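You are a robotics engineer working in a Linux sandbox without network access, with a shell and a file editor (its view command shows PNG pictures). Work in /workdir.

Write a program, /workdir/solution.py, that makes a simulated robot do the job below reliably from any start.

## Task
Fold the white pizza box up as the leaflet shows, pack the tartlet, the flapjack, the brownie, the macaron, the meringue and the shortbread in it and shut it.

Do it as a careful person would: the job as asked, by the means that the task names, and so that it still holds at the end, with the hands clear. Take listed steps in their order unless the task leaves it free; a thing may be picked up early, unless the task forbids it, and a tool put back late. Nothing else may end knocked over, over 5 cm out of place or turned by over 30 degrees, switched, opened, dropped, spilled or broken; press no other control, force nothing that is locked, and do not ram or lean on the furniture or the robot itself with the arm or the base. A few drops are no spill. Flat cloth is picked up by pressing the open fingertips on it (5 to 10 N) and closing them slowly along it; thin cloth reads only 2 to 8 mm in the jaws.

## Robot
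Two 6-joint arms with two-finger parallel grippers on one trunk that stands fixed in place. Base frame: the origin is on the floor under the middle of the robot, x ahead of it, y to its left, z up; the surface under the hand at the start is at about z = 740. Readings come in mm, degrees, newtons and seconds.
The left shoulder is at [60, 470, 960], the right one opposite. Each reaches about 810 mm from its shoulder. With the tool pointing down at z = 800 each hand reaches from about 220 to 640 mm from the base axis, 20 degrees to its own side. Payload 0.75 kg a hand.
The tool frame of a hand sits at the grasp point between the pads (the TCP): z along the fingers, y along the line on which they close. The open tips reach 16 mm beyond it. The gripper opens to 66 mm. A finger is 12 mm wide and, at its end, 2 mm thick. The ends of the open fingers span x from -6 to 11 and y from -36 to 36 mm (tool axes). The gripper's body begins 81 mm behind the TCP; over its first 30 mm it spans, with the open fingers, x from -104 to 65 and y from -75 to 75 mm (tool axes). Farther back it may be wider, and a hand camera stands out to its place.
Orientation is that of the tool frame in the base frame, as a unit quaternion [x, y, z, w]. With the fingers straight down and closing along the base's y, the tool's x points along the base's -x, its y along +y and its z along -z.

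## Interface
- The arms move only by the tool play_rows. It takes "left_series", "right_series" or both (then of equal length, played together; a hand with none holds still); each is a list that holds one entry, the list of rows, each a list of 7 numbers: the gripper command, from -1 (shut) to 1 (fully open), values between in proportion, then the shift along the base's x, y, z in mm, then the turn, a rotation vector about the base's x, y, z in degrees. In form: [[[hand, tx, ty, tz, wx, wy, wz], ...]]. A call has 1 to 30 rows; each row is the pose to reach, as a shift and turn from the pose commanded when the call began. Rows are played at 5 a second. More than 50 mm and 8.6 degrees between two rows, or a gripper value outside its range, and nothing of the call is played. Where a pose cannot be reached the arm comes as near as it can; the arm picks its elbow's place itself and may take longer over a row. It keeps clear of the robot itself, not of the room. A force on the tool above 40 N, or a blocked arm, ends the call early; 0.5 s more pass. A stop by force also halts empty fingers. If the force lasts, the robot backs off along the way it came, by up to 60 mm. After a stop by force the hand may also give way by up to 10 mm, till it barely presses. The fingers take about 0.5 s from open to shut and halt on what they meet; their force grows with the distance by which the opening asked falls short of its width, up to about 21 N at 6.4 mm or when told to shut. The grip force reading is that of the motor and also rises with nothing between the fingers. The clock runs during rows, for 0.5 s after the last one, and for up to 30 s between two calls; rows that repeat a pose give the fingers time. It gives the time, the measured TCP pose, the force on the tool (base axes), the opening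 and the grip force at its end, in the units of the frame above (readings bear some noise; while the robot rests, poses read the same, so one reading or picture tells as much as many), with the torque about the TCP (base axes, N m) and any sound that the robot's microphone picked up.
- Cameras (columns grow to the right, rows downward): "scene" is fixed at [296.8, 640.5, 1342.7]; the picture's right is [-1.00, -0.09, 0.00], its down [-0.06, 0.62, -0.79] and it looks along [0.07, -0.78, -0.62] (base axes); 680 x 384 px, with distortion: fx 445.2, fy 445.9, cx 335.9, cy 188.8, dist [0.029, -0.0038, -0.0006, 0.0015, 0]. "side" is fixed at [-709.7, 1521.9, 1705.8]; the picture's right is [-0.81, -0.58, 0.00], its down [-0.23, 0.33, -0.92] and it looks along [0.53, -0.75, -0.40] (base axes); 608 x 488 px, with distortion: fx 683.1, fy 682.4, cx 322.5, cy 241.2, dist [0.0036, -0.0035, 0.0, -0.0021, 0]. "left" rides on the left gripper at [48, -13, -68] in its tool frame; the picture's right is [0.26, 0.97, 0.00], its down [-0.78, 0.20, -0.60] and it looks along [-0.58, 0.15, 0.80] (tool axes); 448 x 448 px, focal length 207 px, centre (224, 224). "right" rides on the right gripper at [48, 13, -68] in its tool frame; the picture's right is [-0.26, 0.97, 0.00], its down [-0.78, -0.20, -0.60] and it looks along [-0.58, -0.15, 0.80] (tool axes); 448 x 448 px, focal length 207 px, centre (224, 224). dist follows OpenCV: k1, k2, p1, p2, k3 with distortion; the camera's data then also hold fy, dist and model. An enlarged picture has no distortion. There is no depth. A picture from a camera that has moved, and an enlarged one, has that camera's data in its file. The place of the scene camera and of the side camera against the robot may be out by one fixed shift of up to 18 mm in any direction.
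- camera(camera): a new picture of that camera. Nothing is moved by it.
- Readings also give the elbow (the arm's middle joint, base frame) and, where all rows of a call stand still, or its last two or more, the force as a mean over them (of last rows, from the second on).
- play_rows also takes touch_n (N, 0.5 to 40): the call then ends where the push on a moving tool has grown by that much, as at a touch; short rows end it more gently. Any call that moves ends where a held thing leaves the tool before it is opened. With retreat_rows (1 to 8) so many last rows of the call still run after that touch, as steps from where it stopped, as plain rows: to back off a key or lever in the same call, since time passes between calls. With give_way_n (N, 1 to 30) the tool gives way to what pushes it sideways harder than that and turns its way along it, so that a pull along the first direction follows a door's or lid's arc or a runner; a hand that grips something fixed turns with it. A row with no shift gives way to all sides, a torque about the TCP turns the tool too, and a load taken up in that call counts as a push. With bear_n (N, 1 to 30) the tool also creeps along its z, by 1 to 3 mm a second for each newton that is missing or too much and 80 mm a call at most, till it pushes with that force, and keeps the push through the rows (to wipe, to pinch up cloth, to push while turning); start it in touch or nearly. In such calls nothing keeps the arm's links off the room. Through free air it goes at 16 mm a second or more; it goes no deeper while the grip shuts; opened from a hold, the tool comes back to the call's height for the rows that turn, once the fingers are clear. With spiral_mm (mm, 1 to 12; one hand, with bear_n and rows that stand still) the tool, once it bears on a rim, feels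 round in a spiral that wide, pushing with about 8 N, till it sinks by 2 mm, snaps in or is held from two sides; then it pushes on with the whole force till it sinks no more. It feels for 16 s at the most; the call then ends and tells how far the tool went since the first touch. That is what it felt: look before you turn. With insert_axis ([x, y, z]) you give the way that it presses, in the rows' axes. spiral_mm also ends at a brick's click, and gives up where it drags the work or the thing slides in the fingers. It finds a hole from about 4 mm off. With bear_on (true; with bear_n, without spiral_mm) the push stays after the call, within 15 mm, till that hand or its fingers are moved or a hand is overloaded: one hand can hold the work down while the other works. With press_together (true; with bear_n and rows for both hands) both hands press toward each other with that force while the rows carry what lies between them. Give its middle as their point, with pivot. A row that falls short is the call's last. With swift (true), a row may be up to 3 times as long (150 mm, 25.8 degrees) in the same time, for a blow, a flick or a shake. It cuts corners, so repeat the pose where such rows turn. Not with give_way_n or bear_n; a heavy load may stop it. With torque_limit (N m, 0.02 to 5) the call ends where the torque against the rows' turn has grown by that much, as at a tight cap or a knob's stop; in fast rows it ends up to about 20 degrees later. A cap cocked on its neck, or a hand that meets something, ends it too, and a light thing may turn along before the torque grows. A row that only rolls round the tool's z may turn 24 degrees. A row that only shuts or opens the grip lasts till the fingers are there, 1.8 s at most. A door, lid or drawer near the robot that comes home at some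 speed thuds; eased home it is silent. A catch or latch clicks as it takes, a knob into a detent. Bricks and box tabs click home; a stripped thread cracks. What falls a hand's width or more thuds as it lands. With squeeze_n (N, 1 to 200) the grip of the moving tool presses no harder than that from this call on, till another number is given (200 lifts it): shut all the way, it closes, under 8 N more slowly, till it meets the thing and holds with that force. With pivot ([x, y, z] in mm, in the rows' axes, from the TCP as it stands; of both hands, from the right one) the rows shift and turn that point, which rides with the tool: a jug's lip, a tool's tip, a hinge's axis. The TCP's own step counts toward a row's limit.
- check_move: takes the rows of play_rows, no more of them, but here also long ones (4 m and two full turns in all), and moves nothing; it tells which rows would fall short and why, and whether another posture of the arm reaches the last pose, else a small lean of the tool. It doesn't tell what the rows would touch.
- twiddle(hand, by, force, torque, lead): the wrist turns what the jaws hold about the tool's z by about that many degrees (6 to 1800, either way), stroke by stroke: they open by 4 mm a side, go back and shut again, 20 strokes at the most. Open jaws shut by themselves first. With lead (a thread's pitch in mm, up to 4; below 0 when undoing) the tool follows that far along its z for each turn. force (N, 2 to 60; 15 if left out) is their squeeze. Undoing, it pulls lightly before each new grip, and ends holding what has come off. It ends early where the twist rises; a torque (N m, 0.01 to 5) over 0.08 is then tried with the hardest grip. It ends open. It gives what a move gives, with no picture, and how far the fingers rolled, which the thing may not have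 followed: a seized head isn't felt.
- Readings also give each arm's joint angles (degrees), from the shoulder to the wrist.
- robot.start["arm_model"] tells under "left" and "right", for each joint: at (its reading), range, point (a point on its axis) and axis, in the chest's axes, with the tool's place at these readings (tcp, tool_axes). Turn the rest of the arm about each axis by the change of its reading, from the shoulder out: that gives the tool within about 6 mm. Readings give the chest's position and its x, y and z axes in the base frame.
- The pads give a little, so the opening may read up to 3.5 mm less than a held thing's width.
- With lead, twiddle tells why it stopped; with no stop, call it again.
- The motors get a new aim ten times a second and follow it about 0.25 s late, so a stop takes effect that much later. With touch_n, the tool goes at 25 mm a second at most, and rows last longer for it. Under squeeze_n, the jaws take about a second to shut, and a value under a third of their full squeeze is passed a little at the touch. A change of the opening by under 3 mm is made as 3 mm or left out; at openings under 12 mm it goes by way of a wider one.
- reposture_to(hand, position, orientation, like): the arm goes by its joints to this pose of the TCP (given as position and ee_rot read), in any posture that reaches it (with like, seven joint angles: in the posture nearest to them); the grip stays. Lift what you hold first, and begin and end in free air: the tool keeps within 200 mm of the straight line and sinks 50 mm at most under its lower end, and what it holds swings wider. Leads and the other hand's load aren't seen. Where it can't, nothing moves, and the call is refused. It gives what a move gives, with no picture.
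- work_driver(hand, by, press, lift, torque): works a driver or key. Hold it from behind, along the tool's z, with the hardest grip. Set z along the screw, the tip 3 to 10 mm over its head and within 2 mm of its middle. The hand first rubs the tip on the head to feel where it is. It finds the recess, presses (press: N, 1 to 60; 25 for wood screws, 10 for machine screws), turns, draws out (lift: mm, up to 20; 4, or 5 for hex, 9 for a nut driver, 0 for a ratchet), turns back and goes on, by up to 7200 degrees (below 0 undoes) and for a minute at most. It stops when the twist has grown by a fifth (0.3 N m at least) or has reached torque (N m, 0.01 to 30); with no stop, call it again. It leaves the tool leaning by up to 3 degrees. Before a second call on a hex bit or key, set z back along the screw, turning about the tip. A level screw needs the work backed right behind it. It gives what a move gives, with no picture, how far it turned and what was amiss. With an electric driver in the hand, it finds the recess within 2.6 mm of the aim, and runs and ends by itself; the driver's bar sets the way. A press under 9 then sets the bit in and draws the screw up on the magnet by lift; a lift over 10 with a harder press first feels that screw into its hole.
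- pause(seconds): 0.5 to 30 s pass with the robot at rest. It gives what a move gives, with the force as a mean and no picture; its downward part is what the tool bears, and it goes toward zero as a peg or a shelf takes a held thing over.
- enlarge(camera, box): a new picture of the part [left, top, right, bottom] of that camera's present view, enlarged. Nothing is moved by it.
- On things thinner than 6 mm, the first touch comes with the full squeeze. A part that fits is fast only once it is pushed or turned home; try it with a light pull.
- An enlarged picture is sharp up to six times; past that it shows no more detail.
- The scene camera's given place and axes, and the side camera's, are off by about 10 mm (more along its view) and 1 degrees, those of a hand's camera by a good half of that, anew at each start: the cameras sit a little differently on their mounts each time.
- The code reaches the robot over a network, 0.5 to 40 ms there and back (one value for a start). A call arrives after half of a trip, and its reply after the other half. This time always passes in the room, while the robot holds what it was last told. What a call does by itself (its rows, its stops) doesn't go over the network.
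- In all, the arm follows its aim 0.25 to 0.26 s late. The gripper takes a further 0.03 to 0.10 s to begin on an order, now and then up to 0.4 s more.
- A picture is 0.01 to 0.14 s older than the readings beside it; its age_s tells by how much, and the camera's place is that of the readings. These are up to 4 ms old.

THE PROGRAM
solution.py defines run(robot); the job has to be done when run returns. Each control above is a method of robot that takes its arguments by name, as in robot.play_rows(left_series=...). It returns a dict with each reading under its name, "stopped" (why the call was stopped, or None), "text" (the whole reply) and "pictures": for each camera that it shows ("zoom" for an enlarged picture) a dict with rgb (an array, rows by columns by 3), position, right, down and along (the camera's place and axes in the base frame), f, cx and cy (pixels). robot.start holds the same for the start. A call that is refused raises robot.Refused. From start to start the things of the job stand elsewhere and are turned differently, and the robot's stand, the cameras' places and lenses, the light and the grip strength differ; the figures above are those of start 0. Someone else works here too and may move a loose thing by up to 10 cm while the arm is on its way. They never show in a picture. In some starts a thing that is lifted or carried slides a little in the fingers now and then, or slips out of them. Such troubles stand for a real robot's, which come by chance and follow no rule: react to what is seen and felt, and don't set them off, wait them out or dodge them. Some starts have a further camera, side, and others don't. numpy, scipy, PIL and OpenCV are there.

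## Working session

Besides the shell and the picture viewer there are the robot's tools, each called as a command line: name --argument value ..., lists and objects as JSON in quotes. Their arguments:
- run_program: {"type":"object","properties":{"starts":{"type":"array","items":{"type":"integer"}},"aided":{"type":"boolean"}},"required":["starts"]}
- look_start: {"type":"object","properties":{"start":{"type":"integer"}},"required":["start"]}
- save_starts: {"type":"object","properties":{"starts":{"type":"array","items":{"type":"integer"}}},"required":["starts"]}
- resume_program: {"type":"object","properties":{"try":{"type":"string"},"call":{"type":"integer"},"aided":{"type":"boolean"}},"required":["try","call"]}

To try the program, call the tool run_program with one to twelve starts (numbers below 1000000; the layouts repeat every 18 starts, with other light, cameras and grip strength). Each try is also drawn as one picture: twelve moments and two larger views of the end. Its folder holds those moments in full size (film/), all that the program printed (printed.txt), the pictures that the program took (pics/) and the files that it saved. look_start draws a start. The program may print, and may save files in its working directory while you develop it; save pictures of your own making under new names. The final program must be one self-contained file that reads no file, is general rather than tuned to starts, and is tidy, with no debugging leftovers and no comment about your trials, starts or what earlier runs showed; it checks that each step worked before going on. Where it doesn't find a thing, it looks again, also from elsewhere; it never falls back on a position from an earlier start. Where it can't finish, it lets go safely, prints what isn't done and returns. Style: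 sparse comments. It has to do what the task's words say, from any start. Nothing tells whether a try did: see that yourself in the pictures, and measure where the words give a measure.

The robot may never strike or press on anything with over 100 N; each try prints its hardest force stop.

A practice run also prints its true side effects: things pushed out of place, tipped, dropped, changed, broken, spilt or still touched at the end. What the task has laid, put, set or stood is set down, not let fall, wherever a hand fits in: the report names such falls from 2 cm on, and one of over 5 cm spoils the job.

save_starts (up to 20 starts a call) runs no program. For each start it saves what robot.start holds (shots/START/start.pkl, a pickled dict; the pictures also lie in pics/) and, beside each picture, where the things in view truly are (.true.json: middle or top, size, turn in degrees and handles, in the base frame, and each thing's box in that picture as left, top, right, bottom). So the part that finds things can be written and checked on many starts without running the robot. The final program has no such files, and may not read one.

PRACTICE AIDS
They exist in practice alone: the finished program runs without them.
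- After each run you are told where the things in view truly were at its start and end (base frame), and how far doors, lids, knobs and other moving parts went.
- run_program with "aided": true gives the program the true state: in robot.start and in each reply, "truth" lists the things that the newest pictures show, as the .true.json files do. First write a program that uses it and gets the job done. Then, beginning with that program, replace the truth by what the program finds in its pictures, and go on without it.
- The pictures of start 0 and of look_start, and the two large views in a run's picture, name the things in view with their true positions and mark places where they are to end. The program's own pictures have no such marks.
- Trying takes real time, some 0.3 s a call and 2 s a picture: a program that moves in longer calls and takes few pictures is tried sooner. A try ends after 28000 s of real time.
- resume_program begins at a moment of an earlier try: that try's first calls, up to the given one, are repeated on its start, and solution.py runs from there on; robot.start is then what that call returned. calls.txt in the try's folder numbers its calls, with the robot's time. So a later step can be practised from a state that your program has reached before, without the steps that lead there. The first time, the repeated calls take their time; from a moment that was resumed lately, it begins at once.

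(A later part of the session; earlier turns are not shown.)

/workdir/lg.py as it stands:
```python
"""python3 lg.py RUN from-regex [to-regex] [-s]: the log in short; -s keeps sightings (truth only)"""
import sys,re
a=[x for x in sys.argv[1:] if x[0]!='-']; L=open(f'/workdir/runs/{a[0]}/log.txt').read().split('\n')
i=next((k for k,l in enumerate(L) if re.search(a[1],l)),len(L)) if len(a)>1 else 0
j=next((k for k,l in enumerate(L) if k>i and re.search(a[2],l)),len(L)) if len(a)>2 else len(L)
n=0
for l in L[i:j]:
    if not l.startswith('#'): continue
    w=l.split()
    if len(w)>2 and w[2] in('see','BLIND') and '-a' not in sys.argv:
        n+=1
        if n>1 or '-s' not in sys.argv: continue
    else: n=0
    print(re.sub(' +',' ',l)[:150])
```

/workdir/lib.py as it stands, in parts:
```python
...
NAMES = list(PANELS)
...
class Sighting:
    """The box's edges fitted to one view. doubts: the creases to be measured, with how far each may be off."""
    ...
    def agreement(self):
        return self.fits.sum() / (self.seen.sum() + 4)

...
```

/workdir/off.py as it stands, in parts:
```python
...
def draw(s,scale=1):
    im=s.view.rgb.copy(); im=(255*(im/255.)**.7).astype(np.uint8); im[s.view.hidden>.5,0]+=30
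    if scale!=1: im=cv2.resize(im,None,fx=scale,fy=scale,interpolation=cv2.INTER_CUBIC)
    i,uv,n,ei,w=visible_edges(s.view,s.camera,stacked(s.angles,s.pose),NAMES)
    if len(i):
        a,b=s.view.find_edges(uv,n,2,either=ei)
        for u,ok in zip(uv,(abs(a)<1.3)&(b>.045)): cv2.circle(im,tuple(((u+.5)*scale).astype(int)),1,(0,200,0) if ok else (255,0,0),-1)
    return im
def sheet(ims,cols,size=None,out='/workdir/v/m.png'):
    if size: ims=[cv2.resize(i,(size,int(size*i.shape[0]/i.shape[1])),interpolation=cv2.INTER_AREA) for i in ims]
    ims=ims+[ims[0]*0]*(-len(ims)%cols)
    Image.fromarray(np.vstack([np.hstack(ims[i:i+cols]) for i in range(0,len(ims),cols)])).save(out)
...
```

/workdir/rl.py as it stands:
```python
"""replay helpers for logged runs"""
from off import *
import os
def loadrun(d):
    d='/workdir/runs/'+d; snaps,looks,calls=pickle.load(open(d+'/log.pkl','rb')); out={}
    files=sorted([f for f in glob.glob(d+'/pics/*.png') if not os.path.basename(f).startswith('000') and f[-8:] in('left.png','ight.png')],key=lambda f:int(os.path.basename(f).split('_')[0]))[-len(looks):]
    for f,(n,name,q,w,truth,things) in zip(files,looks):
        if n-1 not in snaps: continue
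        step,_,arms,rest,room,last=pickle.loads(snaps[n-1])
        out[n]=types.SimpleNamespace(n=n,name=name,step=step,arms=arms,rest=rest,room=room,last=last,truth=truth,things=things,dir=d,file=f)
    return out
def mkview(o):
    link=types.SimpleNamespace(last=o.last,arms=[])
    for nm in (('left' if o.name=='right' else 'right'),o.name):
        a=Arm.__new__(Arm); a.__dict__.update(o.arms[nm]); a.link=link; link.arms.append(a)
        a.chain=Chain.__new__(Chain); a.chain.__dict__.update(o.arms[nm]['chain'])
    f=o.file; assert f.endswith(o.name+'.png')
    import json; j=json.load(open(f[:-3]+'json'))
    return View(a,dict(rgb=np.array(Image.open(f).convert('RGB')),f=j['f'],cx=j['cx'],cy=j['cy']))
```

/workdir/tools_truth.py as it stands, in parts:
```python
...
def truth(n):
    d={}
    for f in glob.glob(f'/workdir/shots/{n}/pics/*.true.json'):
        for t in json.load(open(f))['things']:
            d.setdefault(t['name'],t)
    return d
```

```bash
cd /workdir && cat cl.py; python3 cl.py 088_start0 632 658 r; python3 cl.py 088_start0 699 735 r
```

```text
"""python3 cl.py RUN a b [l|r]: calls with tip pose in the box frame"""
from rl import *
d=sys.argv[1]; a,b=int(sys.argv[2]),int(sys.argv[3]); snaps,looks,calls=pickle.load(open(f'/workdir/runs/{d}/log.pkl','rb')); prev={}
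for n,c,r in calls:
    if n>b: break
    if n<a-1: continue
    k=max([k for k in snaps if k<=n] or [min(snaps)]); step,_,arms,rest,room,last=pickle.loads(snaps[k]); out=[]
    for nm in ('left','right'):
        A=Arm.__new__(Arm); A.__dict__.update(arms[nm]); A.link=types.SimpleNamespace(last=r); A.chain=Chain.__new__(Chain); A.chain.__dict__.update(arms[nm]['chain'])
        T=inv(on_table(rest['pose']))@A.pose; v=np.r_[T[:3,3],A.width]; F=A.force@rot(Z*rest['pose'][2])
        if (nm not in prev or abs(v-prev[nm]).max()>.4 or r['stopped']) and nm[0] in (sys.argv[4] if len(sys.argv)>4 else 'lr'):
            out.append('%s %.0f %.1f %.1f w%.1f F %.0f %.0f %.0f'%(nm[0],*v,*F))
        prev[nm]=v
    if n>=a and out: print(n,*out,'STOP' if r['stopped'] else '')
633 r -114 268.4 6.4 w60.2 F 3 -0 1 
634 r -111 269.0 4.8 w60.2 F -1 0 1 
635 r -112 269.5 3.4 w59.2 F 1 -1 16 
636 r -112 269.8 3.0 w60.5 F -1 -2 11 
637 r -111 269.9 7.7 w60.2 F -3 -1 -2 
638 r -110 269.7 8.0 w60.2 F 2 1 1 
639 r -107 271.6 3.2 w54.7 F -7 0 4 
640 r -108 272.0 2.1 w53.8 F -4 0 14 
641 r -108 272.1 2.3 w53.1 F -8 -1 16 
642 r -105 272.7 3.1 w53.1 F -12 -1 18 
643 r -103 273.4 5.4 w52.8 F -13 -2 20 
644 r -99 273.9 8.2 w52.5 F -12 -2 18 
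645 r -76 272.8 4.8 w6.4 F 4 -2 23 
646 r -124 268.5 3.4 w65.0 F 5 0 6 
647 r -127 269.9 13.3 w64.3 F 0 -0 -2 
648 r -106 270.1 151.3 w64.3 F -0 0 -1 
649 r -108 270.6 151.8 w64.3 F 0 1 -2 
651 r -121 266.9 7.8 w60.5 F 2 1 0 
652 r -120 267.6 8.2 w60.5 F -2 -1 -2 
653 r -117 271.4 3.3 w55.0 F -7 -1 3 
655 r -116 271.9 3.3 w54.4 F -6 -0 12 
656 r -99 272.4 6.3 w30.7 F 3 1 25 
657 r -85 272.3 4.7 w0.0 F 1 -0 18 
658 r -134 270.5 3.6 w64.6 F 7 1 8 
699 r -123 269.2 8.6 w60.2 F 3 1 1 
700 r -121 270.1 7.8 w60.2 F -2 -1 -1 
701 r -116 271.5 3.4 w54.7 F -6 -1 5 
702 r -116 272.0 2.6 w54.1 F -4 -1 17 
705 r -116 272.2 2.7 w51.8 F -8 -0 18 
706 r -113 272.8 3.3 w51.5 F -10 -2 19 
707 r -108 273.8 5.1 w51.5 F -13 -1 21 
708 r -105 274.3 8.6 w50.9 F -13 -2 21 
709 r -88 274.1 7.1 w21.1 F 7 -1 29 
710 r -122 270.0 3.7 w64.6 F 7 1 6 
711 r -123 270.6 12.9 w64.0 F 1 0 -2 
712 r -114 268.7 153.4 w64.0 F 1 0 -2 
713 r -106 268.2 154.4 w64.0 F 1 1 -2 
715 r -108 270.7 8.0 w60.2 F 3 1 1 
716 r -106 271.7 7.0 w60.2 F -3 -1 -2 
717 r -103 271.7 3.3 w55.0 F -6 -1 3 
718 r -102 271.8 3.1 w54.4 F -4 -1 14 
719 r -102 271.8 3.4 w53.8 F -6 -0 14 
720 r -99 272.6 8.9 w53.1 F -9 -1 16 
721 r -78 272.4 5.5 w0.6 F 0 -2 8 
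722 r -117 270.3 3.5 w64.6 F 7 0 9 
723 r -120 272.1 9.7 w63.7 F -1 -0 -2 
724 r -101 271.7 149.4 w63.7 F -1 1 -1 
725 r -107 270.7 149.8 w63.7 F -0 1 -2 
727 r -116 268.9 9.7 w59.8 F 3 1 0 
728 r -113 270.7 3.3 w54.7 F -7 -1 4 
729 r -113 270.9 3.2 w54.1 F -6 -1 16 
731 r -110 271.5 9.1 w52.5 F -10 -1 18 
732 r -103 273.6 14.0 w41.3 F -9 -1 8 
733 r -98 273.7 16.4 w36.8 F -10 -1 22 
734 r -95 273.9 19.4 w36.2 F -9 -1 24 
735 r -90 274.8 19.4 w36.2 F -11 -1 23 
```

```bash
cd /workdir && python3 lg.py 088_start0 '== shut' -a | sed 's/inner [0-9]*([0-9]*)?*//; s/[nf]fea [0-9]*([0-9]*)?*//g' | cut -c1-150 | head -40; python3 - <<'E'
from rl import *
R=loadrun('088_start0')
print([(o.n,o.name[0],round(o.truth['back']),round(o.truth['lid'])) for o in R.values() if o.step==7][:60])
E
```

```text
#1225 1727s == shut the lid
#1229 1731s BLIND l 340 -47 181 d1 0.42/281*  nbea 88(84)  front 86(90) rim 60(78)  back 34(38) lid 17(12)
#1232 1734s BLIND l 341 -48 181 d1 0.61/256*  nbea 88(84)?  front 94(90) rim 60(78)? 
#1235 1738s BLIND l 341 -47 181 d1 0.59/225* nwa 85(89)   front 98(90) rim 60(78)?  flap 86(81)? back 35(38)? lid
#1238 1743s see l 340 -46 181 d1 0.77/256*   fbea 83(86) rim 62(78)?  back 35(38)? lid 18(12)?
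#1241 1748s BLIND l 341 -47 181 d2 0.40/328*   fbea 83(86) rim 62(78)  back 34(38) lid 17(12)
#1244 1752s BLIND l 339 -47 181 d2 0.59/255*   fbea 83(86) rim 62(78)  back 34(38) lid 17(12)
#1247 1755s BLIND l 342 -47 181 d2 0.57/217* nwa 85(89)   front 107(90) rim 62(78)?  back 33(38)? lid 18(12)?
#1250 1760s see l 340 -46 181 d0 0.76/263*   fbea 83(86) rim 62(78)  back 35(38) lid 18(12)
#1253 1765s BLIND l 342 -48 181 d3 0.41/328*   fbea 83(86) rim 62(78)  nwi 98(95) back 34(38) lid 17(12)
#1256 1769s BLIND l 339 -47 181 d2 0.58/259*   fbea 83(86) rim 62(78)  back 34(38) lid 17(12)
#1259 1772s BLIND l 342 -47 181 d2 0.54/216* nwa 86(89)   front 107(90) rim 62(78)?  back 33(38)? lid 18(12)?
#1262 1778s see l 340 -46 181 d0 0.76/274*   fbea 82(86) rim 61(78)?  nwi 98(95) back 34(38)? lid 18(12)?
#1265 1782s BLIND l 342 -47 181 d2 0.39/328*   fbea 82(86) rim 61(78)  nwi 98(95) back 34(38) lid 18(12)
#1268 1786s BLIND l 340 -47 181 d1 0.64/251*   fbea 83(86) rim 61(78)  nwi 98(95) back 34(38) lid 18(12)
#1271 1790s BLIND l 341 -47 181 d2 0.57/222*   front 102(90) rim 62(78)?  flap 84(81)? back 33(38)? lid 20(12)?
#1274 1795s see l 340 -45 181 d1 0.78/269*   fbea 82(86) rim 61(78)  nwi 98(95) back 34(38) lid 18(12)
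#1277 1800s BLIND l 342 -48 181 d3 0.41/333*   fbea 82(86) rim 61(78)  nwi 98(95) back 34(38) lid 18(12)
#1280 1803s BLIND l 339 -47 181 d2 0.58/262*   fbea 82(86) rim 61(78)  nwi 98(95) back 34(38) lid 17(12)
#1283 1807s BLIND l 341 -47 181 d2 0.55/224*   front 107(90) rim 61(78)?  back 34(38)? lid 19(12)?
#1286 1812s see l 340 -46 181 d1 0.79/271*   rim 61(78)?  nwi 100(95)? back 32(38)? lid 17(12)?
#1289 1817s BLIND l 343 -48 181 d3 0.38/331*   rim 61(78)  nwi 100(95) back 32(38) lid 17(12)
#1292 1821s BLIND l 339 -47 181 d1 0.60/236*   rim 61(78)  nwi 100(95) back 33(38) lid 18(12)
#1295 1825s BLIND l 342 -47 181 d2 0.56/220*   front 102(90) rim 60(78)?  back 33(38)? lid 18(12)?
#1298 1830s see l 340 -46 181 d0 0.75/267*   fbea 83(86) rim 54(78)?  nwi 102(95)? back 26(38)? lid 17(12)?
#1301 1834s BLIND l 342 -48 181 d3 0.51/334*   fbea 83(86) rim 54(78)  nwi 102(95) back 25(38) lid 15(12)
#1304 1838s BLIND l 343 -47 181 d3 0.66/238* nwa 85(89)   fbea 83(86)? front 102(90) rim 54(78)?  fwi 112(98)? fl
#1307 1842s BLIND l 342 -47 181 d2 0.67/234* nwa 85(89)   front 93(90) rim 53(78)?  flap 91(81)? nwi 108(95)? bac
#1310 1847s see l 340 -46 181 d0 0.78/259*   fbea 82(86) rim 49(78)?  nwi 100(95)? back 31(38)? lid 18(12)?
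#1322 1869s BLIND l 341 -48 181 d2 0.61/177* fbea 82(86)? rim 50(78)?  flap 83(81)? lid 59(61)?
#1325 1872s BLIND l 341 -47 181 d2 0.52/223*  nbea 82(90)? fwa 84(89) fbea 82(90)? rim 49(78)?  fwi 94(98)? flap 77(81)? nw
#1336 1887s BLIND l 343 -46 182 d3 0.43/265*  nbea 82(89)  fbea 83(89) rim 49(78)  flap 92(81)? nwi 100(95) back 9
#1339 1892s BLIND l 340 -46 182 d1 0.54/238*  nbea 82(89)  fbea 83(89) rim 49(78)  flap 87(81)? nwi 100(95) back 4
#1342 1898s BLIND l 342 -44 182 d2 0.55/214*  nbea 84(89)  fbea 85(89) front 102(90) rim 50(78)?  flap 63(81)? ba
#1346 1905s see l 336 -43 182 d5 0.81/260*  nbea 83(89)  fbea 83(89) rim 49(78)  flap 78(81)? nwi 101(95) back 49(
#1349 1912s BLIND l 342 -43 181 d6 0.36/299* nbea 82(89)?  front 97(90) rim 50(78)?  fwi 102(98)? flap 90(81)? nwi 101(95)?
#1352 1915s BLIND l 336 -46 182 d2 0.59/349* nwa 105(89)  nbea 83(89)? fwa 82(89)  front 98(90)? rim 49(78)?  fla
#1355 1919s BLIND l 337 -45 181 d2 0.59/200*  nbea 81(89) fwa 83(89)  front 102(90) rim 49(78)?  flap 86(81)? nwi
#1358 1925s see l 336 -43 182 d0 0.78/243*  nbea 83(89) fwa 85(89)  fbea 84(89) front 93(90) rim 49(78)  flap 78(8
#1361 1929s BLIND l 340 -46 181 d5 0.47/326*  nbea 83(89) fwa 86(89)  fbea 84(89) front 93(90) rim 49(78)  flap 10
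[(1229, 'l', 38, 12), (1232, 'l', 38, 12), (1235, 'l', 38, 12), (1238, 'l', 38, 12), (1241, 'l', 38, 12), (1244, 'l', 38, 12), (1247, 'l', 38, 12), (1250, 'l', 38, 12), (1253, 'l', 38, 12), (1256, 'l', 38, 12), (1259, 'l', 38, 12), (1262, 'l', 38, 12), (1265, 'l', 38, 12), (1268, 'l', 38, 12), (1271, 'l', 38, 12), (1274, 'l', 38, 12), (1277, 'l', 38, 12), (1280, 'l', 38, 12), (1283, 'l', 38, 12), (1286, 'l', 38, 12), (1289, 'l', 38, 12), (1292, 'l', 38, 12), (1295, 'l', 38, 12), (1298, 'l', 38, 12), (1301, 'l', 38, 12), (1304, 'l', 38, 12), (1307, 'l', 38, 12), (1310, 'l', 38, 12), (1322, 'l', 90, 61), (1325, 'l', 90, 61), (1336, 'l', 78, 32), (1339, 'l', 78, 32), (1342, 'l', 78, 32), (1346, 'l', 78, 32), (1349, 'l', 78, 32), (1352, 'l', 78, 32), (1355, 'l', 78, 32), (1358, 'l', 78, 32), (1361, 'l', 78, 32), (1364, 'l', 78, 32), (1367, 'l', 78, 32), (1370, 'l', 78, 32), (1373, 'l', 78, 32), (1376, 'l', 78, 32), (1379, 'l', 78, 32), (1382, 'l', 78, 32), (1385, 'l', 78, 32), (1388, 'l', 78, 32), (1391, 'l', 78, 32), (1394, 'l', 78, 32), (1397, 'l', 78, 32), (1400, 'l', 78, 32), (1403, 'l', 78, 32), (1406, 'l', 78, 32), (1409, 'l', 78, 32), (1412, 'l', 78, 32), (1415, 'l', 78, 32), (1418, 'l', 78, 32), (1421, 'l', 78, 32), (1424, 'l', 78, 32)]
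```

```bash
cd /workdir && cat > ov.py <<'E'
"""python3 ov.py RUN:CALL ... overlays with the true angles, pose refitted"""
from rl import *
ims=[]; runs={}
for a in sys.argv[1:]:
    d,n=a.split(':'); R=runs.get(d) or loadrun(d); runs[d]=R; o=R[min(R,key=lambda k:abs(k-int(n)))]; v=mkview(o)
    ang={**o.rest['angles'],**o.truth}; s=Sighting(v,o.rest['pose'],ang,{},(6,2)); print(a,'%.2f'%s.agreement(),{n:(int(f),int(c)) for n,f,c in zip(NAMES,s.fits,s.seen) if c>3})
    ims.append(draw(s,1.5 if len(sys.argv)<6 else 1.15))
sheet(ims,2 if len(ims)<5 else 3)
E
python3 ov.py 088_start0:1229 088_start0:1232 088_start0:1235 088_start0:1322 088_start0:1325 088_start0:1336
```

```text
088_start0:1229 0.82 {'base': (32, 33), 'front': (46, 48), 'rim': (4, 6), 'inner': (10, 10), 'lid': (9, 20), 'flap': (18, 18), 'near front ear': (3, 4), 'near back ear': (4, 5), 'near wing': (2, 7), 'far wall': (8, 8), 'far front ear': (3, 4), 'far back ear': (2, 5), 'far wing': (16, 18)}
088_start0:1232 0.79 {'base': (5, 5), 'front': (9, 10), 'flap': (12, 12), 'near wall': (12, 18), 'far wall': (17, 19), 'far back ear': (4, 5), 'far wing': (7, 13)}
088_start0:1235 0.68 {'front': (6, 6), 'back': (2, 5), 'flap': (0, 3), 'near wall': (7, 11), 'near back ear': (4, 5), 'near wing': (5, 8), 'far wall': (15, 17), 'far back ear': (4, 6)}
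088_start0:1322 0.82 {'base': (40, 40), 'front': (53, 60), 'rim': (12, 13), 'inner': (5, 5), 'near wall': (2, 8), 'near wing': (1, 4), 'far wall': (10, 11)}
088_start0:1325 0.80 {'base': (38, 38), 'front': (49, 55), 'rim': (11, 11), 'inner': (10, 10), 'flap': (7, 12), 'near wall': (2, 6), 'far wall': (12, 12), 'far wing': (0, 7)}
088_start0:1336 0.64 {'base': (32, 34), 'front': (45, 47), 'rim': (7, 8), 'inner': (9, 9), 'lid': (0, 5), 'flap': (14, 42), 'near front ear': (3, 4), 'near back ear': (4, 4), 'near wing': (0, 4), 'far wall': (5, 8), 'far front ear': (3, 4), 'far back ear': (2, 4), 'far wing': (0, 13)}
```

View /workdir/v/m.png

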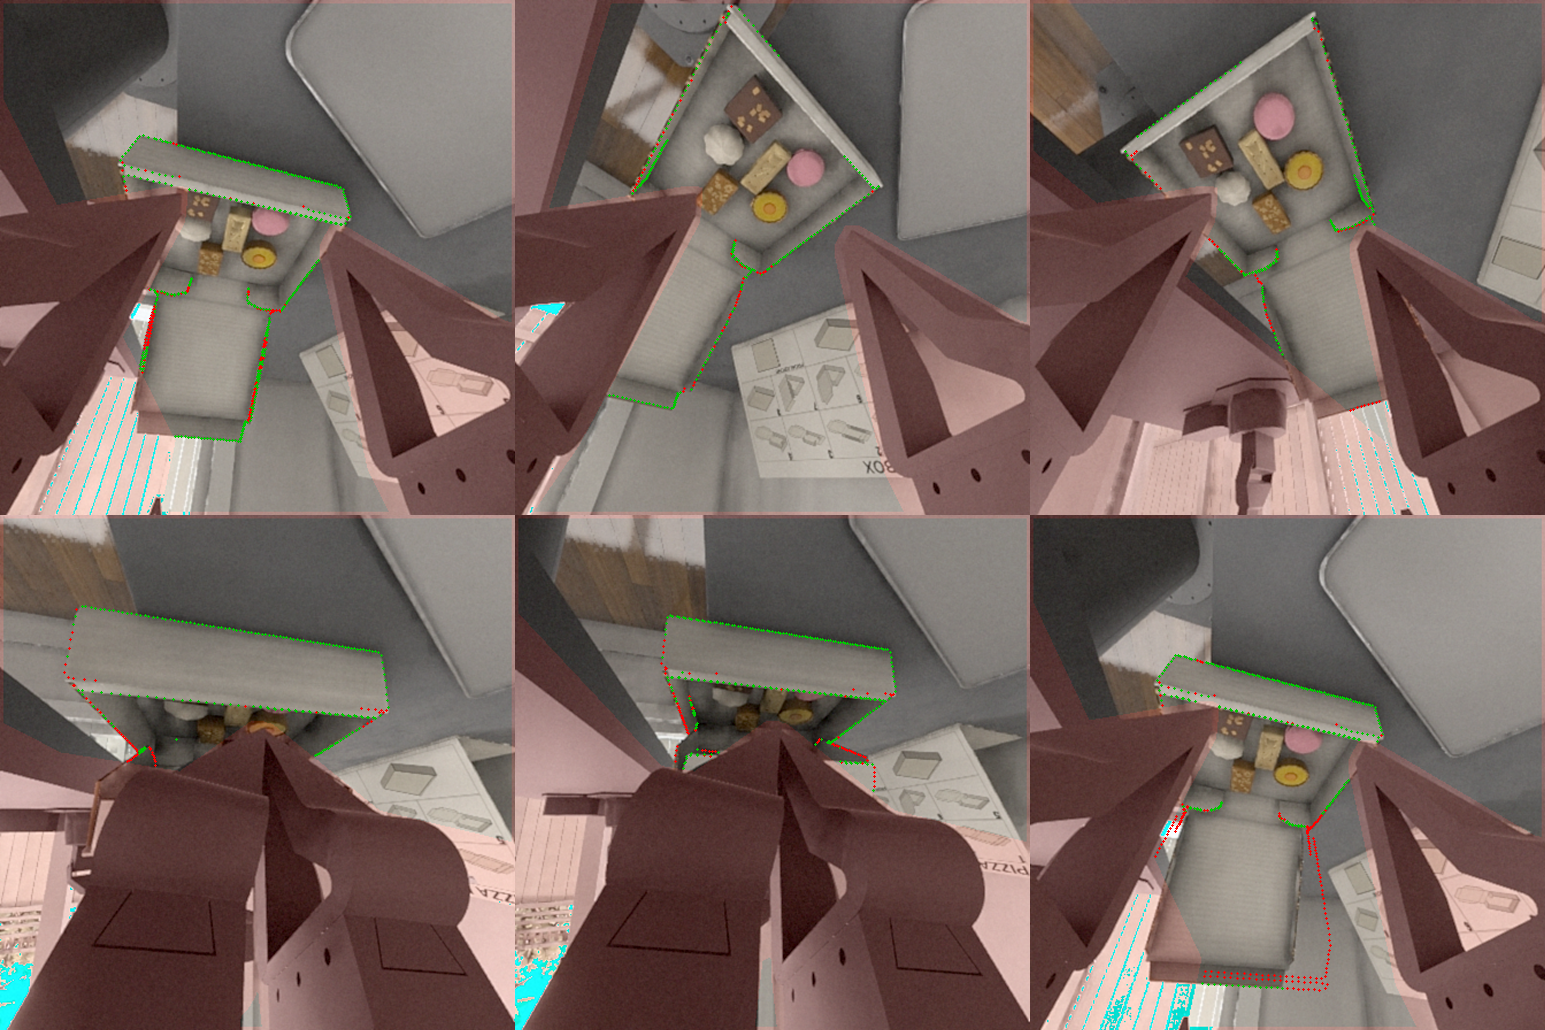

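```bash
cd /workdir && cat t17.py x_map.py; python3 t17.py | head -50
```

```text
from off import *
import re,itertools
m=pickle.load(open('runs/089_start0/map.pkl','rb'))
for (t,y),g in itertools.groupby(m,lambda r:r[:2]):
    o=[]
    for _,_,x,s in g:
        k=re.search(r'row 2: ([^;]*); short by ([\d.]+) mm and ([\d.]+)',s)
        if 'row 1' in s or k and 'body' not in k[1]: continue
        P=apply(tip_pose((x,-220,700),rot(t)@down(y)),HAND); z=max(0,(838-P[P[:,0]<181,2]).max(initial=0)); tr=float(k[2]) if k else 0
        if tr>40 or z>40: o.append(round(max(z,40)-max(tr,40)))
    if o and max(map(abs,o))>12: print(t,y,o)
import re
def main(b):
    R=b.right.arm; robot=b.link.robot; R.resync(); out=[]
    for tilt in ((0,0,0),(0,25,0),(0,-25,0),(30,0,0)):
      for yaw in range(-150,151,30):
        R.fly(frame(down(yaw if yaw<140 else 140),(380,-250,1000))); 
        for x in (150,180,210,235,260,285):
            T=tip_pose((x,-220,700),rot(tilt)@down(yaw)); C=T@inv(TIPS)
            r=robot.check_move(right_series=[[[1,*delta(R.command,shift(z=270)@C).tolist()],[1,*delta(R.command,C).tolist()]]])
            out.append((tilt,yaw,x,r['text']))
    pickle.dump(out,open('map.pkl','wb'))
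(0, 0, 0) -150 [0, 0, -31]
(0, 0, 0) -30 [0, 0, -25, 30, 14]
(0, 0, 0) 0 [0, 0, 18, 11]
(0, 0, 0) 30 [0, 0, -25, 30, 14]
(0, 0, 0) 150 [0, 0, -31]
(0, 25, 0) -120 [1, -3, -42]
(0, 25, 0) 120 [1, -3, -39]
(0, -25, 0) -150 [-1, -1, -20, -13, 8, 10]
(0, -25, 0) -60 [-2, -2, -12, -3, 0, -22]
(0, -25, 0) -30 [-1, -1, -17, -2, 27, 56]
(0, -25, 0) 0 [-3, -3, -6, 13, 13, 54]
(0, -25, 0) 30 [-1, -1, -17, -2, 20, 56]
(0, -25, 0) 60 [-2, -1, -12, -3, -1, -24]
(0, -25, 0) 150 [-1, -1, -20, -13, 7, 8]
(30, 0, 0) -120 [-20, -4, -1, -10, 44]
(30, 0, 0) -30 [0, 0, -15, 43, 19]
(30, 0, 0) 0 [0, 0, 38, 28]
(30, 0, 0) 30 [-2, -4, 0, 12, 32]
(30, 0, 0) 60 [-20, -5, -3, 5]
(30, 0, 0) 150 [-2, -2, -18]
```

```bash
cd /workdir && cat dry.py; cat p/e_food.py | head -70
```

```text
"""kinematic dry run: python3 dry.py 0 4 10"""
from off import *
import lib
from tools_truth import truth
ROOM={0:(656,270),2:(704,318),4:(588,210),5:(528,150),7:(594,216),8:(600,212),10:(492,110),13:(564,174),14:(554,165),16:(546,174)}
try: ROOM2=pickle.load(open('rooms.pkl','rb'))
except Exception: ROOM2={}
class Stat: t=0; worst={}; tag=''
def setq(arm,q):
    T=arm.chain.pose(q); l=arm.link.last
    l[arm.name+'_joint angles']=np.insert(q,2,0); l[arm.name+'_position']=T[:3,3]; l[arm.name+'_ee_rot']=Rotation.from_matrix(T[:3,:3]).as_quat()
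def send(self,rows,options):
    Stat.t+=.2*len(rows)+.5; setq(self,self.planned); self.command=rows[-1][0]
    self.link.last[self.name+'_width']=self.opening if self.opening>0 else Stat.held; self.link.last[self.name+'_ft_force']=[0,0,18]
Arm.send=send; Stat.held=2.8
_play=Arm.play
def play(self,poses,*a,**k):
    r=_play(self,poses,*a,**k); self.trim[:]=0
    m=Stat.bench.room.margin(self,np.array(poses)).min(); e=gap(self.pose,poses[-1])
    key=(Stat.tag,self.name[0]); w=Stat.worst.get(key,(99,0,0)); Stat.worst[key]=(min(w[0],m),max(w[1],e[0]),max(w[2],abs(self.joints[5])))
    if Stat.pair:
        o=[a for a in self.link.arms if a is not self][0]; tree=cKDTree(cloud(o,o.pose,o.width))
        d=min(tree.query(cloud(self,T,self.opening),distance_upper_bound=99)[0].min() for T in list(poses[::2])+[poses[-1]]) if np.linalg.norm(o.pose[:3,3]-poses[-1][:3,3])<450 else 99
        Stat.near[Stat.tag]=min(Stat.near.get(Stat.tag,(99,)),(round(min(d,99)),self.name[0],np.round(apply(inv(Stat.bench.box),poses[-1][:3,3])).astype(int).tolist()))
    return {'text':'click click'}
Arm.play=play
from scipy.spatial import cKDTree, ConvexHull
def fill(P,n):
    P=np.array(P,float); H=ConvexHull(P,qhull_options='QJ'); r=np.random.default_rng(0); t=P[H.simplices]; A=np.linalg.norm(np.cross(t[:,1]-t[:,0],t[:,2]-t[:,0]),axis=1)
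    return np.r_[P,np.einsum('nk,nki->ni',r.dirichlet([.6]*3,n),t[r.choice(len(t),n,p=A/A.sum())])]
m2=lambda L:[(x,s*y,z) for x,y,z in L for s in (1,-1)]
FING=np.r_[fill(FINGER[:6],40),fill(FINGER[4:],100)]
BODY=np.r_[fill(m2([(26,30,-70),(77,30,-84),(77,20,-130),(26,30,-130)]),150),fill(m2([(0,78,-94),(0,78,-130),(-107,35,-106),(-107,20,-155),(-70,70,-110),(35,35,-230),(-35,35,-230),(35,40,-97)]),600)]
def cloud(arm,T,w):
    f=FING+(0,w/2,0); return apply(T,np.r_[f,f*(1,-1,1),BODY])
Stat.pair=False; Stat.near={}
Arm.look=lambda s:None
Bench.check_packed=lambda s:None
lib.find_pastry=lambda v,name,near,w:Stat.bench.pastries[name].copy()
_take=Packer.take
def take(self): Stat.held=self.width; Stat.tag='pack'; return _take(self)
Packer.take=take
_plan=Packer.plan
def plan(self):
    _plan(self); b=self.bench; c=Clutter(b,self.name); a=self.hand.arm
    cl=lambda g,w:c.clearance(apply(grasp_pose(g),hand_surface(w)))
    Stat.plans.append('%s%s %d/%d/%d c%d m%d >(%d,%d) %d/%d c%d m%d'%(self.name[:2],'' if a.name=='left' else 'R',a.roll(grasp_pose(self.pick)),*self.pick[4:],cl(self.pick,self.opening),b.room.margin(a,grasp_pose(self.pick)),
        *apply(inv(b.box),self.put[:3])[:2].round(),wrap(self.put[3]-b.pose[2]+90),self.put[4],c.clearance(apply(grasp_pose(self.put),hand_surface(self.width+6)),0,18),b.room.margin(a,grasp_pose(self.put))))
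Packer.plan=plan
Front.tip=property(lambda s:np.array([s.stance[0]+2*(s.stance[0]==-94),s.stance[1]]))
def call(self,control,**k):
    Stat.t+=k.get('seconds',1); return self.last
Link.__call__=call
def sight(self,hand,*a,**k):
    Stat.t+=1.5; self.doubts={k:1 for k in self.doubts}; self.seen_at=hand.arm.goal; self.pose_doubt=(6,2); return True
Bench.glance=sight
_move=Bench.move_box
def move(self,grip,target): print('   ',Stat.tag,'move',self.pose.round(),'->',target,grip[:3,3]); t=Stat.tag; Stat.tag='move'; _move(self,grip,target); Stat.tag=t
Bench.move_box=move
_ready=Bench.ready
def ready(self,hand,lookout,needs,*a,**k):
    _ready(self,hand,lookout,needs,*a,**k); m=self.margin(needs,self.box); b=self.room.box_margin(self.box,self.angles)
    if min(m,b+5)<=ENOUGH and (Stat.tag,round(m)) not in Stat.said:
        Stat.said.add((Stat.tag,round(m))); print('   ',Stat.tag,'TIGHT',[round(self.margin([n],self.box)) for n in needs],'box %.0f'%b)
Bench.ready=ready
for cls in (Flap,Ear):
    def wrapf(f):
        def g(self,*a): Stat.tag=self.name; return f(self,*a)
        return g
    cls.fold=wrapf(cls.fold)
def setup(n):
    S=pickle.load(open(f'shots/{n}/start.pkl','rb')); b=Bench(FakeRobot(S)); b.link.last=dict(S); b.pose=TP[n].copy(); b.room=Room(b.pose); Stat.bench=b
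    x=apply(b.box,EDGE_POINT)[:,0]; b.room.foot,b.room.edge=ROOM.get(n,(x.max()+25,x.min()-20)); b.room.span=60
    if n in ROOM2: b.room.__dict__.update(ROOM2[n])
    T=truth(n); b.pastries={k:np.r_[T[k]['centre'][:2],T[k]['yaw']] for k in PASTRIES if k in T}
    for k in PASTRIES:
        if k not in T: b.pastries[k]=np.r_[T['macaron']['centre'][:2]+np.array([-70,60]),0]; print('guess',k)
    pass; b.room.set_tray(b.pastries.values())
    Stat.t=0; Stat.near={}; Stat.plans=[]; Stat.held=2.8; Stat.worst={}; Stat.said=set(); return b
if __name__=='__main__':
    Stat.pair='pair' in sys.argv
    for n in map(int,[a for a in sys.argv[1:] if a.isdigit()]):
        b=setup(n); t=time.time(); print(n,b.pose,'foot',b.room.foot,'edge',b.room.edge); b.left.park()
        for name,step in STEPS[1:]:
            Stat.tag=step.__name__; step(b)
        print('    sim %.0f s, cpu %.0f s'%(Stat.t,time.time()-t),{k:np.round(v).astype(int).tolist() for k,v in Stat.worst.items() if v[0]<0 or v[1]>1 or v[2]>165})
        if Stat.pair: print('    near',{k:v for k,v in Stat.near.items() if v[0]<60})
        if 'plans' in sys.argv: print('    '+' | '.join(Stat.plans))


# ---------------------------------------------------------------- the pastries

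# length (0 if round), width, height, hue and strength of the colour
PASTRIES = {
    'tartlet': (0, 50, 18, 73, 1.1), 'flapjack': (60, 32, 18, 62, .62), 'brownie': (44, 44, 20, 36, .35),
    'macaron': (0, 42, 21, -15, .41), 'meringue': (0, 44, 21, 0, 0), 'shortbread': (66, 26, 16, 69, .37),
}


def chroma(rgb):
    return -np.diff(np.log(np.float32(rgb) + 10), axis=-1)


def beyond_outline(name, yaw, points):
    """How far the points lie outside a pastry that stands at the origin."""
    length, width = PASTRIES[name][:2]
    if not length:
        return np.linalg.norm(points, axis=-1) - width / 2
    return (abs(points @ rot(Z * yaw)[:2, :2]) - (length / 2, width / 2)).max(-1)


def match_pastry(view, name, middle, half, scale, yaws):
    """The best score in a square on the table, and the x, y and yaw that give it."""
    length, width, height, hue, strength = PASTRIES[name]
    corner, size = np.asarray(middle) - half, (int(2 * half / scale),) * 2
    rgb, seen = view.from_above(corner, size, scale, TABLE + 3 + height * (.5 if strength else .25))
    colour = cv2.GaussianBlur(chroma(rgb) - view.cast, (0, 0), 1.5 / scale)
    vivid = np.linalg.norm(colour, axis=-1) + 1e-6
    unlike = {other: np.hypot(wrap(heading(colour.T).T - h) / 12, np.log(vivid / s) / .28)
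              for other, (*_, h, s) in PASTRIES.items() if s}
    coloured = np.float32(np.clip(vivid * 8 - .9, 0, 1) * seen)
    grid = (np.indices((int(110 / scale) | 1,) * 2).transpose(1, 2, 0) - int(55 / scale)) * scale
    eye = view.pose[:3, 3] - (*middle, TABLE)
    parallax = .4 * height * eye[:2] / eye[2] * (half < 100)

    def mean(image, where):
        return cv2.filter2D(np.float32(image), -1, np.float32(where / where.sum()), borderType=cv2.BORDER_CONSTANT)

    best = (-np.inf,)
    for yaw in yaws if length else [0]:
        if strength:
            out = np.min([beyond_outline(name, yaw, grid + t * parallax) for t in (-1, 0, 1)], 0) - scale
            own = unlike[name] <= np.minimum(np.min(list(unlike.values()), 0), 3)
            inside, ring = np.clip(1 - out / 2, 0, 1), np.clip(out / 2, 0, 1) * (out < 8)
            score = mean(coloured, inside) - mean(coloured, ring) + np.minimum(2 * mean(own * coloured, inside), .6) - .6
        else:
            out = beyond_outline(name, yaw, grid)
            light = cv2.GaussianBlur(np.log(np.float32(rgb).mean(2) + 10), (0, 0), 1 / scale)
            slopes, score = np.stack(np.gradient(light, scale), -1), -2 * mean(coloured, out < 3) - .4
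            for a in range(0, 360, 20):
                step = np.clip(70 * (abs(slopes @ ray(a)) - .7 * abs(slopes @ ray(a + 90))), 0, 1) * seen
                score += mean(step, (abs(out + 1.5) < 2) & (abs(wrap(heading(grid.T).T - a)) <= 10)) / 13
        score[mean(seen, out < 3) < .95] = -1
        if score.max() > best[0]:
            best = score.max(), *(corner + (np.array(np.unravel_index(score.argmax(), size)) + .5) * scale), yaw
    return best


def find_pastry(view, name, near, within):
    """x, y and yaw of the pastry, or None."""
    score, *rough = match_pastry(view, name, near[:2], within + 45, 2.5, range(0, 180, 15))
    if score > .2:
        score, *place = match_pastry(view, name, rough[:2], 60, 1, rough[2] + np.arange(-12, 13, 2))
        if score > .63:
            return np.array(place)
```

```bash
cd /workdir && python3 cl.py 088_start0 468 500 | cut -c1-110; grep -h STOP runs/088_start*/log.txt | cut -c1-110 | sed 's/^#[0-9]* [0-9]*s //; s/row [0-9]*/row/; s/at [0-9]* N/at N/' | sort | uniq -c
```

```text
468 l 16 -162.7 160.8 w65.0 F 4 -2 -0 r -12 48.3 75.2 w60.2 F 1 2 1 
469 r -14 47.4 12.0 w60.2 F -0 -1 1 
470 r -15 47.8 13.6 w60.2 F -1 -1 -1 
471 r -13 52.1 5.7 w60.2 F 1 8 33 
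472 l 52 -207.9 102.7 w0.0 F -3 1 -2 
473 l 54 -208.3 32.3 w0.0 F -1 1 1 
474 l 53 -206.7 32.0 w0.0 F 3 -1 1 
475 l 52 -208.8 32.0 w0.0 F -3 0 -2 
476 l 54 -117.0 76.2 w0.0 F 3 -4 0 
477 l 50 -97.9 78.6 w13.1 F 3 -6 0 
478 l 50 -90.3 72.9 w29.4 F 2 -5 6 
479 l 49 -84.0 59.7 w42.2 F 2 -3 7 
480 l 49 -83.0 49.1 w48.6 F 3 -5 14 
481 l 49 -83.6 46.7 w49.6 F 4 -4 19 
482 l 49 -83.5 44.7 w48.0 F 8 -4 27 
483 l 49 -83.5 44.8 w44.8 F 8 0 29 
484 l 49 -83.6 46.0 w41.0 F 11 3 32 
485 l 49 -83.8 46.8 w39.0 F 12 7 34 
486 l 49 -84.5 47.8 w37.1 F 14 5 37 
487 l 48 -85.0 47.4 w36.8 F 13 8 36 
488 l 51 -104.4 11.7 w13.4 F -1 1 -1 r -11 47.7 6.7 w60.2 F 1 -1 4 STOP
489 l 50 -104.1 13.6 w13.4 F -1 0 -2 r -27 33.5 20.5 w60.2 F 1 -0 -3 
490 l 50 -103.7 14.1 w13.4 F -1 2 -2 r -22 42.0 74.1 w60.2 F -1 -2 -2 
491 r -19 49.3 82.8 w60.2 F -0 -2 -2 
492 r -16 53.0 81.7 w60.2 F -0 1 0 
493 l 50 -103.2 17.8 w59.8 F 1 -0 -2 
494 l 42 -92.3 89.6 w59.8 F 0 0 -2 
495 l 45 -97.5 87.6 w59.8 F -0 0 0 
496 l 48 -99.7 84.8 w59.8 F 3 -1 -0 
497 l 48 -99.8 84.2 w59.8 F 2 -1 -0 r -69 333.1 299.9 w60.2 F -0 0 -1 
498 l 13 -166.0 150.6 w64.6 F -4 2 0 r -69 333.4 300.7 w60.2 F 2 -0 -2 
499 l 15 -165.8 150.4 w64.6 F -5 2 -2 r -68 331.1 301.0 w60.2 F 1 0 -1 
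      2 STOP stopped in row (left hand): the force on the tool passed its limit at N (the readings
     20 STOP stopped in row (left hand): the held thing left the tool; the commanded pose is now the 
      5 STOP stopped in row (right hand): the force on the tool passed its limit at N (the reading
      6 STOP stopped in row (right hand): the held thing left the tool; the commanded pose is now the
```

```bash
cd /workdir && python3 cl.py 088_start0 552 586 | cut -c1-110
```

```text
552 l 65 -92.8 208.0 w64.6 F 0 -1 -2 r -15 42.3 75.7 w60.2 F 1 2 0 
553 l 65 -92.7 208.5 w64.6 F 0 0 -1 r -12 47.1 13.1 w60.2 F 0 -0 1 
554 r -15 45.3 12.9 w60.2 F 1 2 1 
555 r -15 47.1 5.6 w60.8 F 4 8 33 
556 l 52 -152.7 114.8 w64.6 F -1 0 0 
557 l 52 -151.5 61.1 w64.6 F -1 0 1 
558 l 53 -152.9 57.3 w64.6 F -3 2 -2 
559 l 53 -150.0 62.1 w64.6 F 0 -1 -2 
560 l 51 -85.3 57.9 w65.3 F 4 -5 2 
561 l 49 -88.9 41.9 w48.0 F 2 -4 2 
562 l 49 -88.8 35.6 w48.0 F 2 -4 2 
563 l 52 -89.4 28.2 w44.5 F 0 -2 3 
564 l 54 -93.8 19.9 w41.6 F 2 -1 2 
565 l 55 -93.5 17.0 w36.2 F 3 -1 2 
566 l 55 -96.5 13.5 w30.1 F 4 -2 3 
567 l 54 -96.9 12.2 w24.3 F 4 -1 3 
568 l 54 -99.3 9.9 w18.9 F 4 -1 2 
569 l 54 -101.5 9.5 w13.1 F 1 1 4 
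570 l 54 -103.4 9.3 w8.6 F 4 -4 -0 
571 l 51 -103.9 9.8 w8.6 F -3 3 -2 
572 l 52 -103.3 10.1 w8.6 F -2 2 -2 r -13 46.3 9.9 w60.2 F -1 -1 -1 
573 r -16 43.7 85.4 w0.0 F 1 -0 -2 
574 l 53 -102.7 10.2 w8.6 F -1 2 -2 r -77 -94.9 80.5 w0.0 F 2 3 1 
575 r -75 -96.6 56.8 w0.0 F -1 -0 1 
576 r -76 -98.7 59.7 w0.0 F 0 1 -1 
577 r -77 -100.7 63.4 w0.0 F 0 2 -1 
578 r -75 -97.3 52.5 w0.0 F -1 -0 13 
580 r -76 -96.9 52.0 w0.0 F 1 2 27 
581 l 53 -102.9 10.4 w9.0 F -3 1 -6 r -75 -96.2 50.5 w0.0 F 2 4 31 
582 l 53 -102.4 10.5 w9.0 F -1 1 -1 r -75 -96.7 72.5 w0.0 F -0 -0 -0 
583 r -17 44.6 103.9 w0.0 F -1 -2 -1 
584 l 53 -102.6 13.6 w33.9 F 3 -3 1 r -16 45.7 103.4 w0.0 F -1 -3 -1 
585 l 51 -105.4 101.0 w49.9 F 4 -4 0 
586 r -62 328.6 308.2 w0.0 F 3 -1 -2 
```

```bash
cd /workdir && for s in 1 4 8 13 17; do echo "-- $s"; python3 lg.py 088_start$s '== fold and latch' -s | sed 's/stopped in row/row/; s/; the commanded.*//; s/(the read.*//' | cut -c1-120 | head -12; done
```

```text
-- 1
#358 505s == fold and latch the front wall
#359 507s MOVE [ 420. -209. 172.] -> [ 320. -200. 168.] grip [-103. 0. 30.]
#370 523s see l 323 -201 168 d4 0.84/293
#388 547s STOP row 9 (right hand): the force on the tool passed its limit at 42 N 
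#399 559s see l 323 -201 168 d0 0.87/286* fwa 86(86) ffea 67(66) nwa 85(85) nfea 69(67) front -1(0) inner 9(-0)?
#426 600s lift 
#432 606s see l 323 -202 168 d0 0.86/236* fwa 76(75) ffea 67(66) nwa 78(76) nfea 68(67) front 34(34) rim 14(1) inner -14
#432 606s MOVE [ 323. -202. 168.] -> [ 370. -130. 168.3] grip [ 0. -10. 2.8]
#443 623s see l 371 -125 169 d5 0.87/240 rim 10(1) inner -6(1)
#460 645s STOP row 2 (left hand): the force on the tool passed its limit at 40 N 
#471 657s BLIND l 368 -136 170 d11 0.76/176* fwa 79(80) ffea 70(80)? nwa 77(80)? nfea 70(80)? front 57(53) rim 40(21) in
#498 697s roll_over (array([25.1, 14.4]), array([-14.6, -18. ]))
-- 4
#396 548s == fold and latch the front wall
#397 550s MOVE [ 366. -256. 180.] -> [ 290. -240. 180.1] grip [ 0. -10. 2.8]
#407 564s see l 292 -237 181 d4 0.86/224
#428 594s lift 
#434 600s see l 292 -238 181 d1 0.82/195* nwa 83(76) nfea 68(68) fwa 70(70) ffea 67(66) front 37(36) rim 15(9) inner 9(1
#434 600s MOVE [ 292. -238. 181.] -> [ 370. -150. 181.5] grip [ 0. -10. 2.8]
#445 618s see l 371 -150 181 d1 0.84/182* nwa 82(76) rim 14(9) inner 10(19)
#466 646s roll_over (array([8.5, 2.6]), array([-12.1, -9.5]))
#482 666s latch False
#486 670s BLIND l 369 -152 181 d4 0.71/176* nwa 82(87)? nfea 70(84)? fwa 76(78) ffea 70(78)? front 54(51) rim 40(34) inn
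#523 722s STOP row 2 (left hand): the held thing left the tool
#524 723s STOP row 1 (left hand): the held thing left the tool
-- 8
#379 543s == fold and latch the front wall
#380 544s MOVE [ 423. -213. 170.] -> [ 370. -130. 168.] grip [103. 0. 30.]
#391 560s see l 368 -133 167 d4 0.88/248 nwa 83(86)
#425 613s lift 
#431 620s see l 368 -133 167 d0 0.93/250* fwa 85(84) ffea 67(66) nwa 87(86) nfea 70(68) front -1(0) inner 2(-0)?
#465 674s lift 
#471 681s see l 368 -133 167 d0 0.94/247* fwa 84(84) ffea 67(66) nwa 89(86) nfea 70(68) front 0(0) inner -0(0)?
#504 733s lift 
#510 740s see l 369 -133 167 d1 0.93/219* fwa 76(75) ffea 67(66) nwa 82(76) nfea 68(69) front 33(34) rim 14(1) inner -12
#528 762s STOP row 2 (left hand): the force on the tool passed its limit at 40 N 
#539 775s see l 360 -165 170 d33 0.77/142* fwa 80(82) ffea 69(81)? nwa 82(82)? nfea 72(81)? front 55(52)? rim 40(24) inn
#539 775s MOVE [ 360. -165. 170.] -> [ 370. -130. 168.] grip [103. 0. 30.]
-- 13
#351 502s == fold and latch the front wall
#352 503s MOVE [ 395. -348. 180.] -> [ 320. -210. 186.] grip [-103. 0. 30.]
#363 520s see l 318 -213 187 d3 0.91/241
#384 551s lift 
#390 556s see l 318 -214 187 d1 0.87/208* fwa 75(74) ffea 67(66) nwa 81(76) nfea 69(68) front 34(34) inner 4(6)?
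#390 556s MOVE [ 318. -214. 187.] -> [ 360. -140. 168.] grip [103. -55. 30.]
#403 576s see l 319 -215 187 d88 0.86/166* nwa 80(76) inner 3(6)
#403 576s MOVE [ 319. -215. 187.] -> [ 360. -140. 168.] grip [103. -55. 30.]
#416 596s see l 319 -216 187 d88 0.84/136* nwa 80(76) inner 3(6)
#416 596s MOVE [ 319. -216. 187.] -> [ 360. -140. 168.] grip [103. -55. 30.]
#429 616s see l 319 -215 187 d88 0.87/168* nwa 79(76) inner 2(6)
#429 616s MOVE [ 319. -215. 187.] -> [ 360. -140. 168.] grip [103. -55. 30.]
-- 17
#424 570s == fold and latch the front wall
#429 575s see l 371 -189 163 d2 0.91/223
#429 575s MOVE [ 371. -189. 163.] -> [ 350. -140. 162.9] grip [103. -55. 30.]
#440 592s see l 348 -142 162 d3 0.89/225
#467 632s lift 
#473 639s see l 348 -142 162 d1 0.86/200* nwa 84(77) nfea 71(71) fwa 75(74) ffea 67(66) front 34(36) rim 14(1) inner -10
#494 665s roll_over (array([14.3, 10.7]), array([ -7.3, -11.5]))
#510 685s latch False
#514 689s see l 346 -142 162 d2 0.78/158* nwa 84(86)? nfea 70(84)? fwa 83(84) ffea 70(82)? front 55(51)? rim 40(48) inne
#518 697s STOP row 2 (right hand): the force on the tool passed its limit at 40 N 
#529 709s BLIND l 347 -146 162 d4 0.74/183* nwa 87(86) nfea 70(84)? fwa 84(84) ffea 70(82)? front 51(51) rim 40(48) inne
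#553 742s STOP row 1 (left hand): the held thing left the tool
```

```bash
cd /workdir && python3 cl.py 088_start8 393 412 l| cut -c1-110; echo;  python3 cl.py 088_start8 473 504 l| cut -c1-110; echo; python3 cl.py 088_start13 365 384 l | cut -c1-110
```

```text
396 l 16 -188.3 81.6 w60.2 F -1 1 0 
397 l 15 -186.9 19.8 w60.2 F -1 1 1 
398 l 12 -186.1 22.3 w60.2 F 3 -1 1 
399 l 12 -186.6 23.1 w60.2 F -1 1 -1 
400 l 15 -188.8 13.0 w59.8 F 1 -2 9 
401 l 11 -178.2 12.9 w60.2 F 4 -8 9 
402 l 12 -173.8 13.3 w61.1 F 5 -12 7 
403 l 26 -137.4 53.0 w60.2 F 1 -1 -1 
404 l 27 -139.7 54.7 w60.2 F 0 0 -1 
405 l 15 -190.0 20.5 w60.2 F -0 1 0 
406 l 17 -191.3 12.9 w59.8 F 5 -3 14 
407 l 13 -181.1 13.1 w60.2 F 5 -7 8 
408 l 13 -176.8 13.1 w60.8 F 4 -10 7 
409 l 26 -143.5 53.4 w60.2 F 0 -0 -1 
410 l 25 -143.1 54.9 w60.2 F 0 1 -2 
411 l 15 -190.3 19.5 w60.2 F 0 0 1 
412 l 17 -191.4 12.8 w59.8 F 2 -2 10 

476 l 14 -193.3 86.6 w60.2 F -1 0 2 
477 l 13 -191.3 19.6 w60.2 F -1 -1 0 
478 l 14 -191.9 18.9 w60.2 F -3 1 -2 
479 l 16 -190.8 19.9 w60.2 F -0 -2 -1 
480 l 15 -191.2 12.6 w59.8 F 4 -5 10 
481 l 12 -182.5 12.8 w60.5 F 3 -9 11 
482 l 13 -177.0 13.0 w60.8 F 5 -12 8 
483 l 13 -168.4 47.7 w61.4 F 5 -12 2 
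484 l 12 -167.0 49.8 w61.4 F 5 -12 1 
485 l 15 -187.3 20.1 w60.2 F -0 1 1 
486 l 17 -188.9 12.9 w59.5 F 4 -3 12 
487 l 13 -181.5 12.7 w60.2 F 6 -9 10 
488 l 13 -177.2 13.1 w60.8 F 4 -11 8 
489 l 25 -143.2 53.3 w60.2 F 0 0 -1 
490 l 24 -142.7 54.8 w60.2 F -1 -0 -2 
491 l 14 -187.6 19.9 w60.2 F -0 0 0 
492 l 16 -189.4 13.0 w59.8 F 4 -3 9 
493 l 12 -182.0 12.7 w60.2 F 5 -9 12 
494 l 13 -176.9 12.9 w60.8 F 4 -11 7 
495 l 16 -157.0 51.2 w60.8 F -1 -5 -2 
496 l 16 -155.0 52.8 w60.5 F 0 -4 -2 
497 l 16 -187.7 19.5 w60.2 F -1 1 1 
498 l 17 -189.3 13.2 w59.8 F 3 -3 11 
499 l 13 -181.4 12.7 w60.5 F 5 -9 11 
500 l 16 -167.7 13.2 w60.2 F 2 -6 6 
501 l 16 -142.2 16.4 w60.5 F 3 -5 1 
502 l 14 -91.9 59.8 w60.5 F 3 -7 -1 
503 l 14 -167.7 54.4 w60.2 F -3 3 -2 
504 l 14 -204.7 82.9 w60.2 F -3 2 -1 

368 l 16 -187.5 84.2 w60.0 F -0 1 1 
369 l 19 -188.4 21.0 w60.0 F 0 1 0 
370 l 20 -188.4 19.9 w60.0 F 1 -3 0 
371 l 21 -187.8 20.8 w60.0 F 1 -1 0 
372 l 21 -187.8 14.3 w59.3 F 1 -3 11 
373 l 19 -177.3 14.2 w60.8 F 2 -11 11 
374 l 19 -175.0 14.7 w61.6 F 3 -16 8 
375 l 19 -166.6 43.3 w62.3 F 3 -16 2 
376 l 15 -162.7 51.8 w61.2 F 1 -11 4 
377 l 15 -188.7 24.1 w60.0 F -1 1 1 
378 l 15 -191.8 14.4 w60.0 F 1 -5 10 
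379 l 14 -179.5 14.5 w60.8 F 1 -13 11 
380 l 22 -167.7 15.5 w60.0 F 1 -5 2 
381 l 17 -142.3 20.6 w60.4 F 1 -7 1 
382 l 15 -92.7 65.2 w60.4 F 1 -8 0 
383 l 15 -170.4 51.8 w60.0 F -0 3 -2 
384 l 14 -204.5 83.2 w60.0 F -1 2 -2 
```

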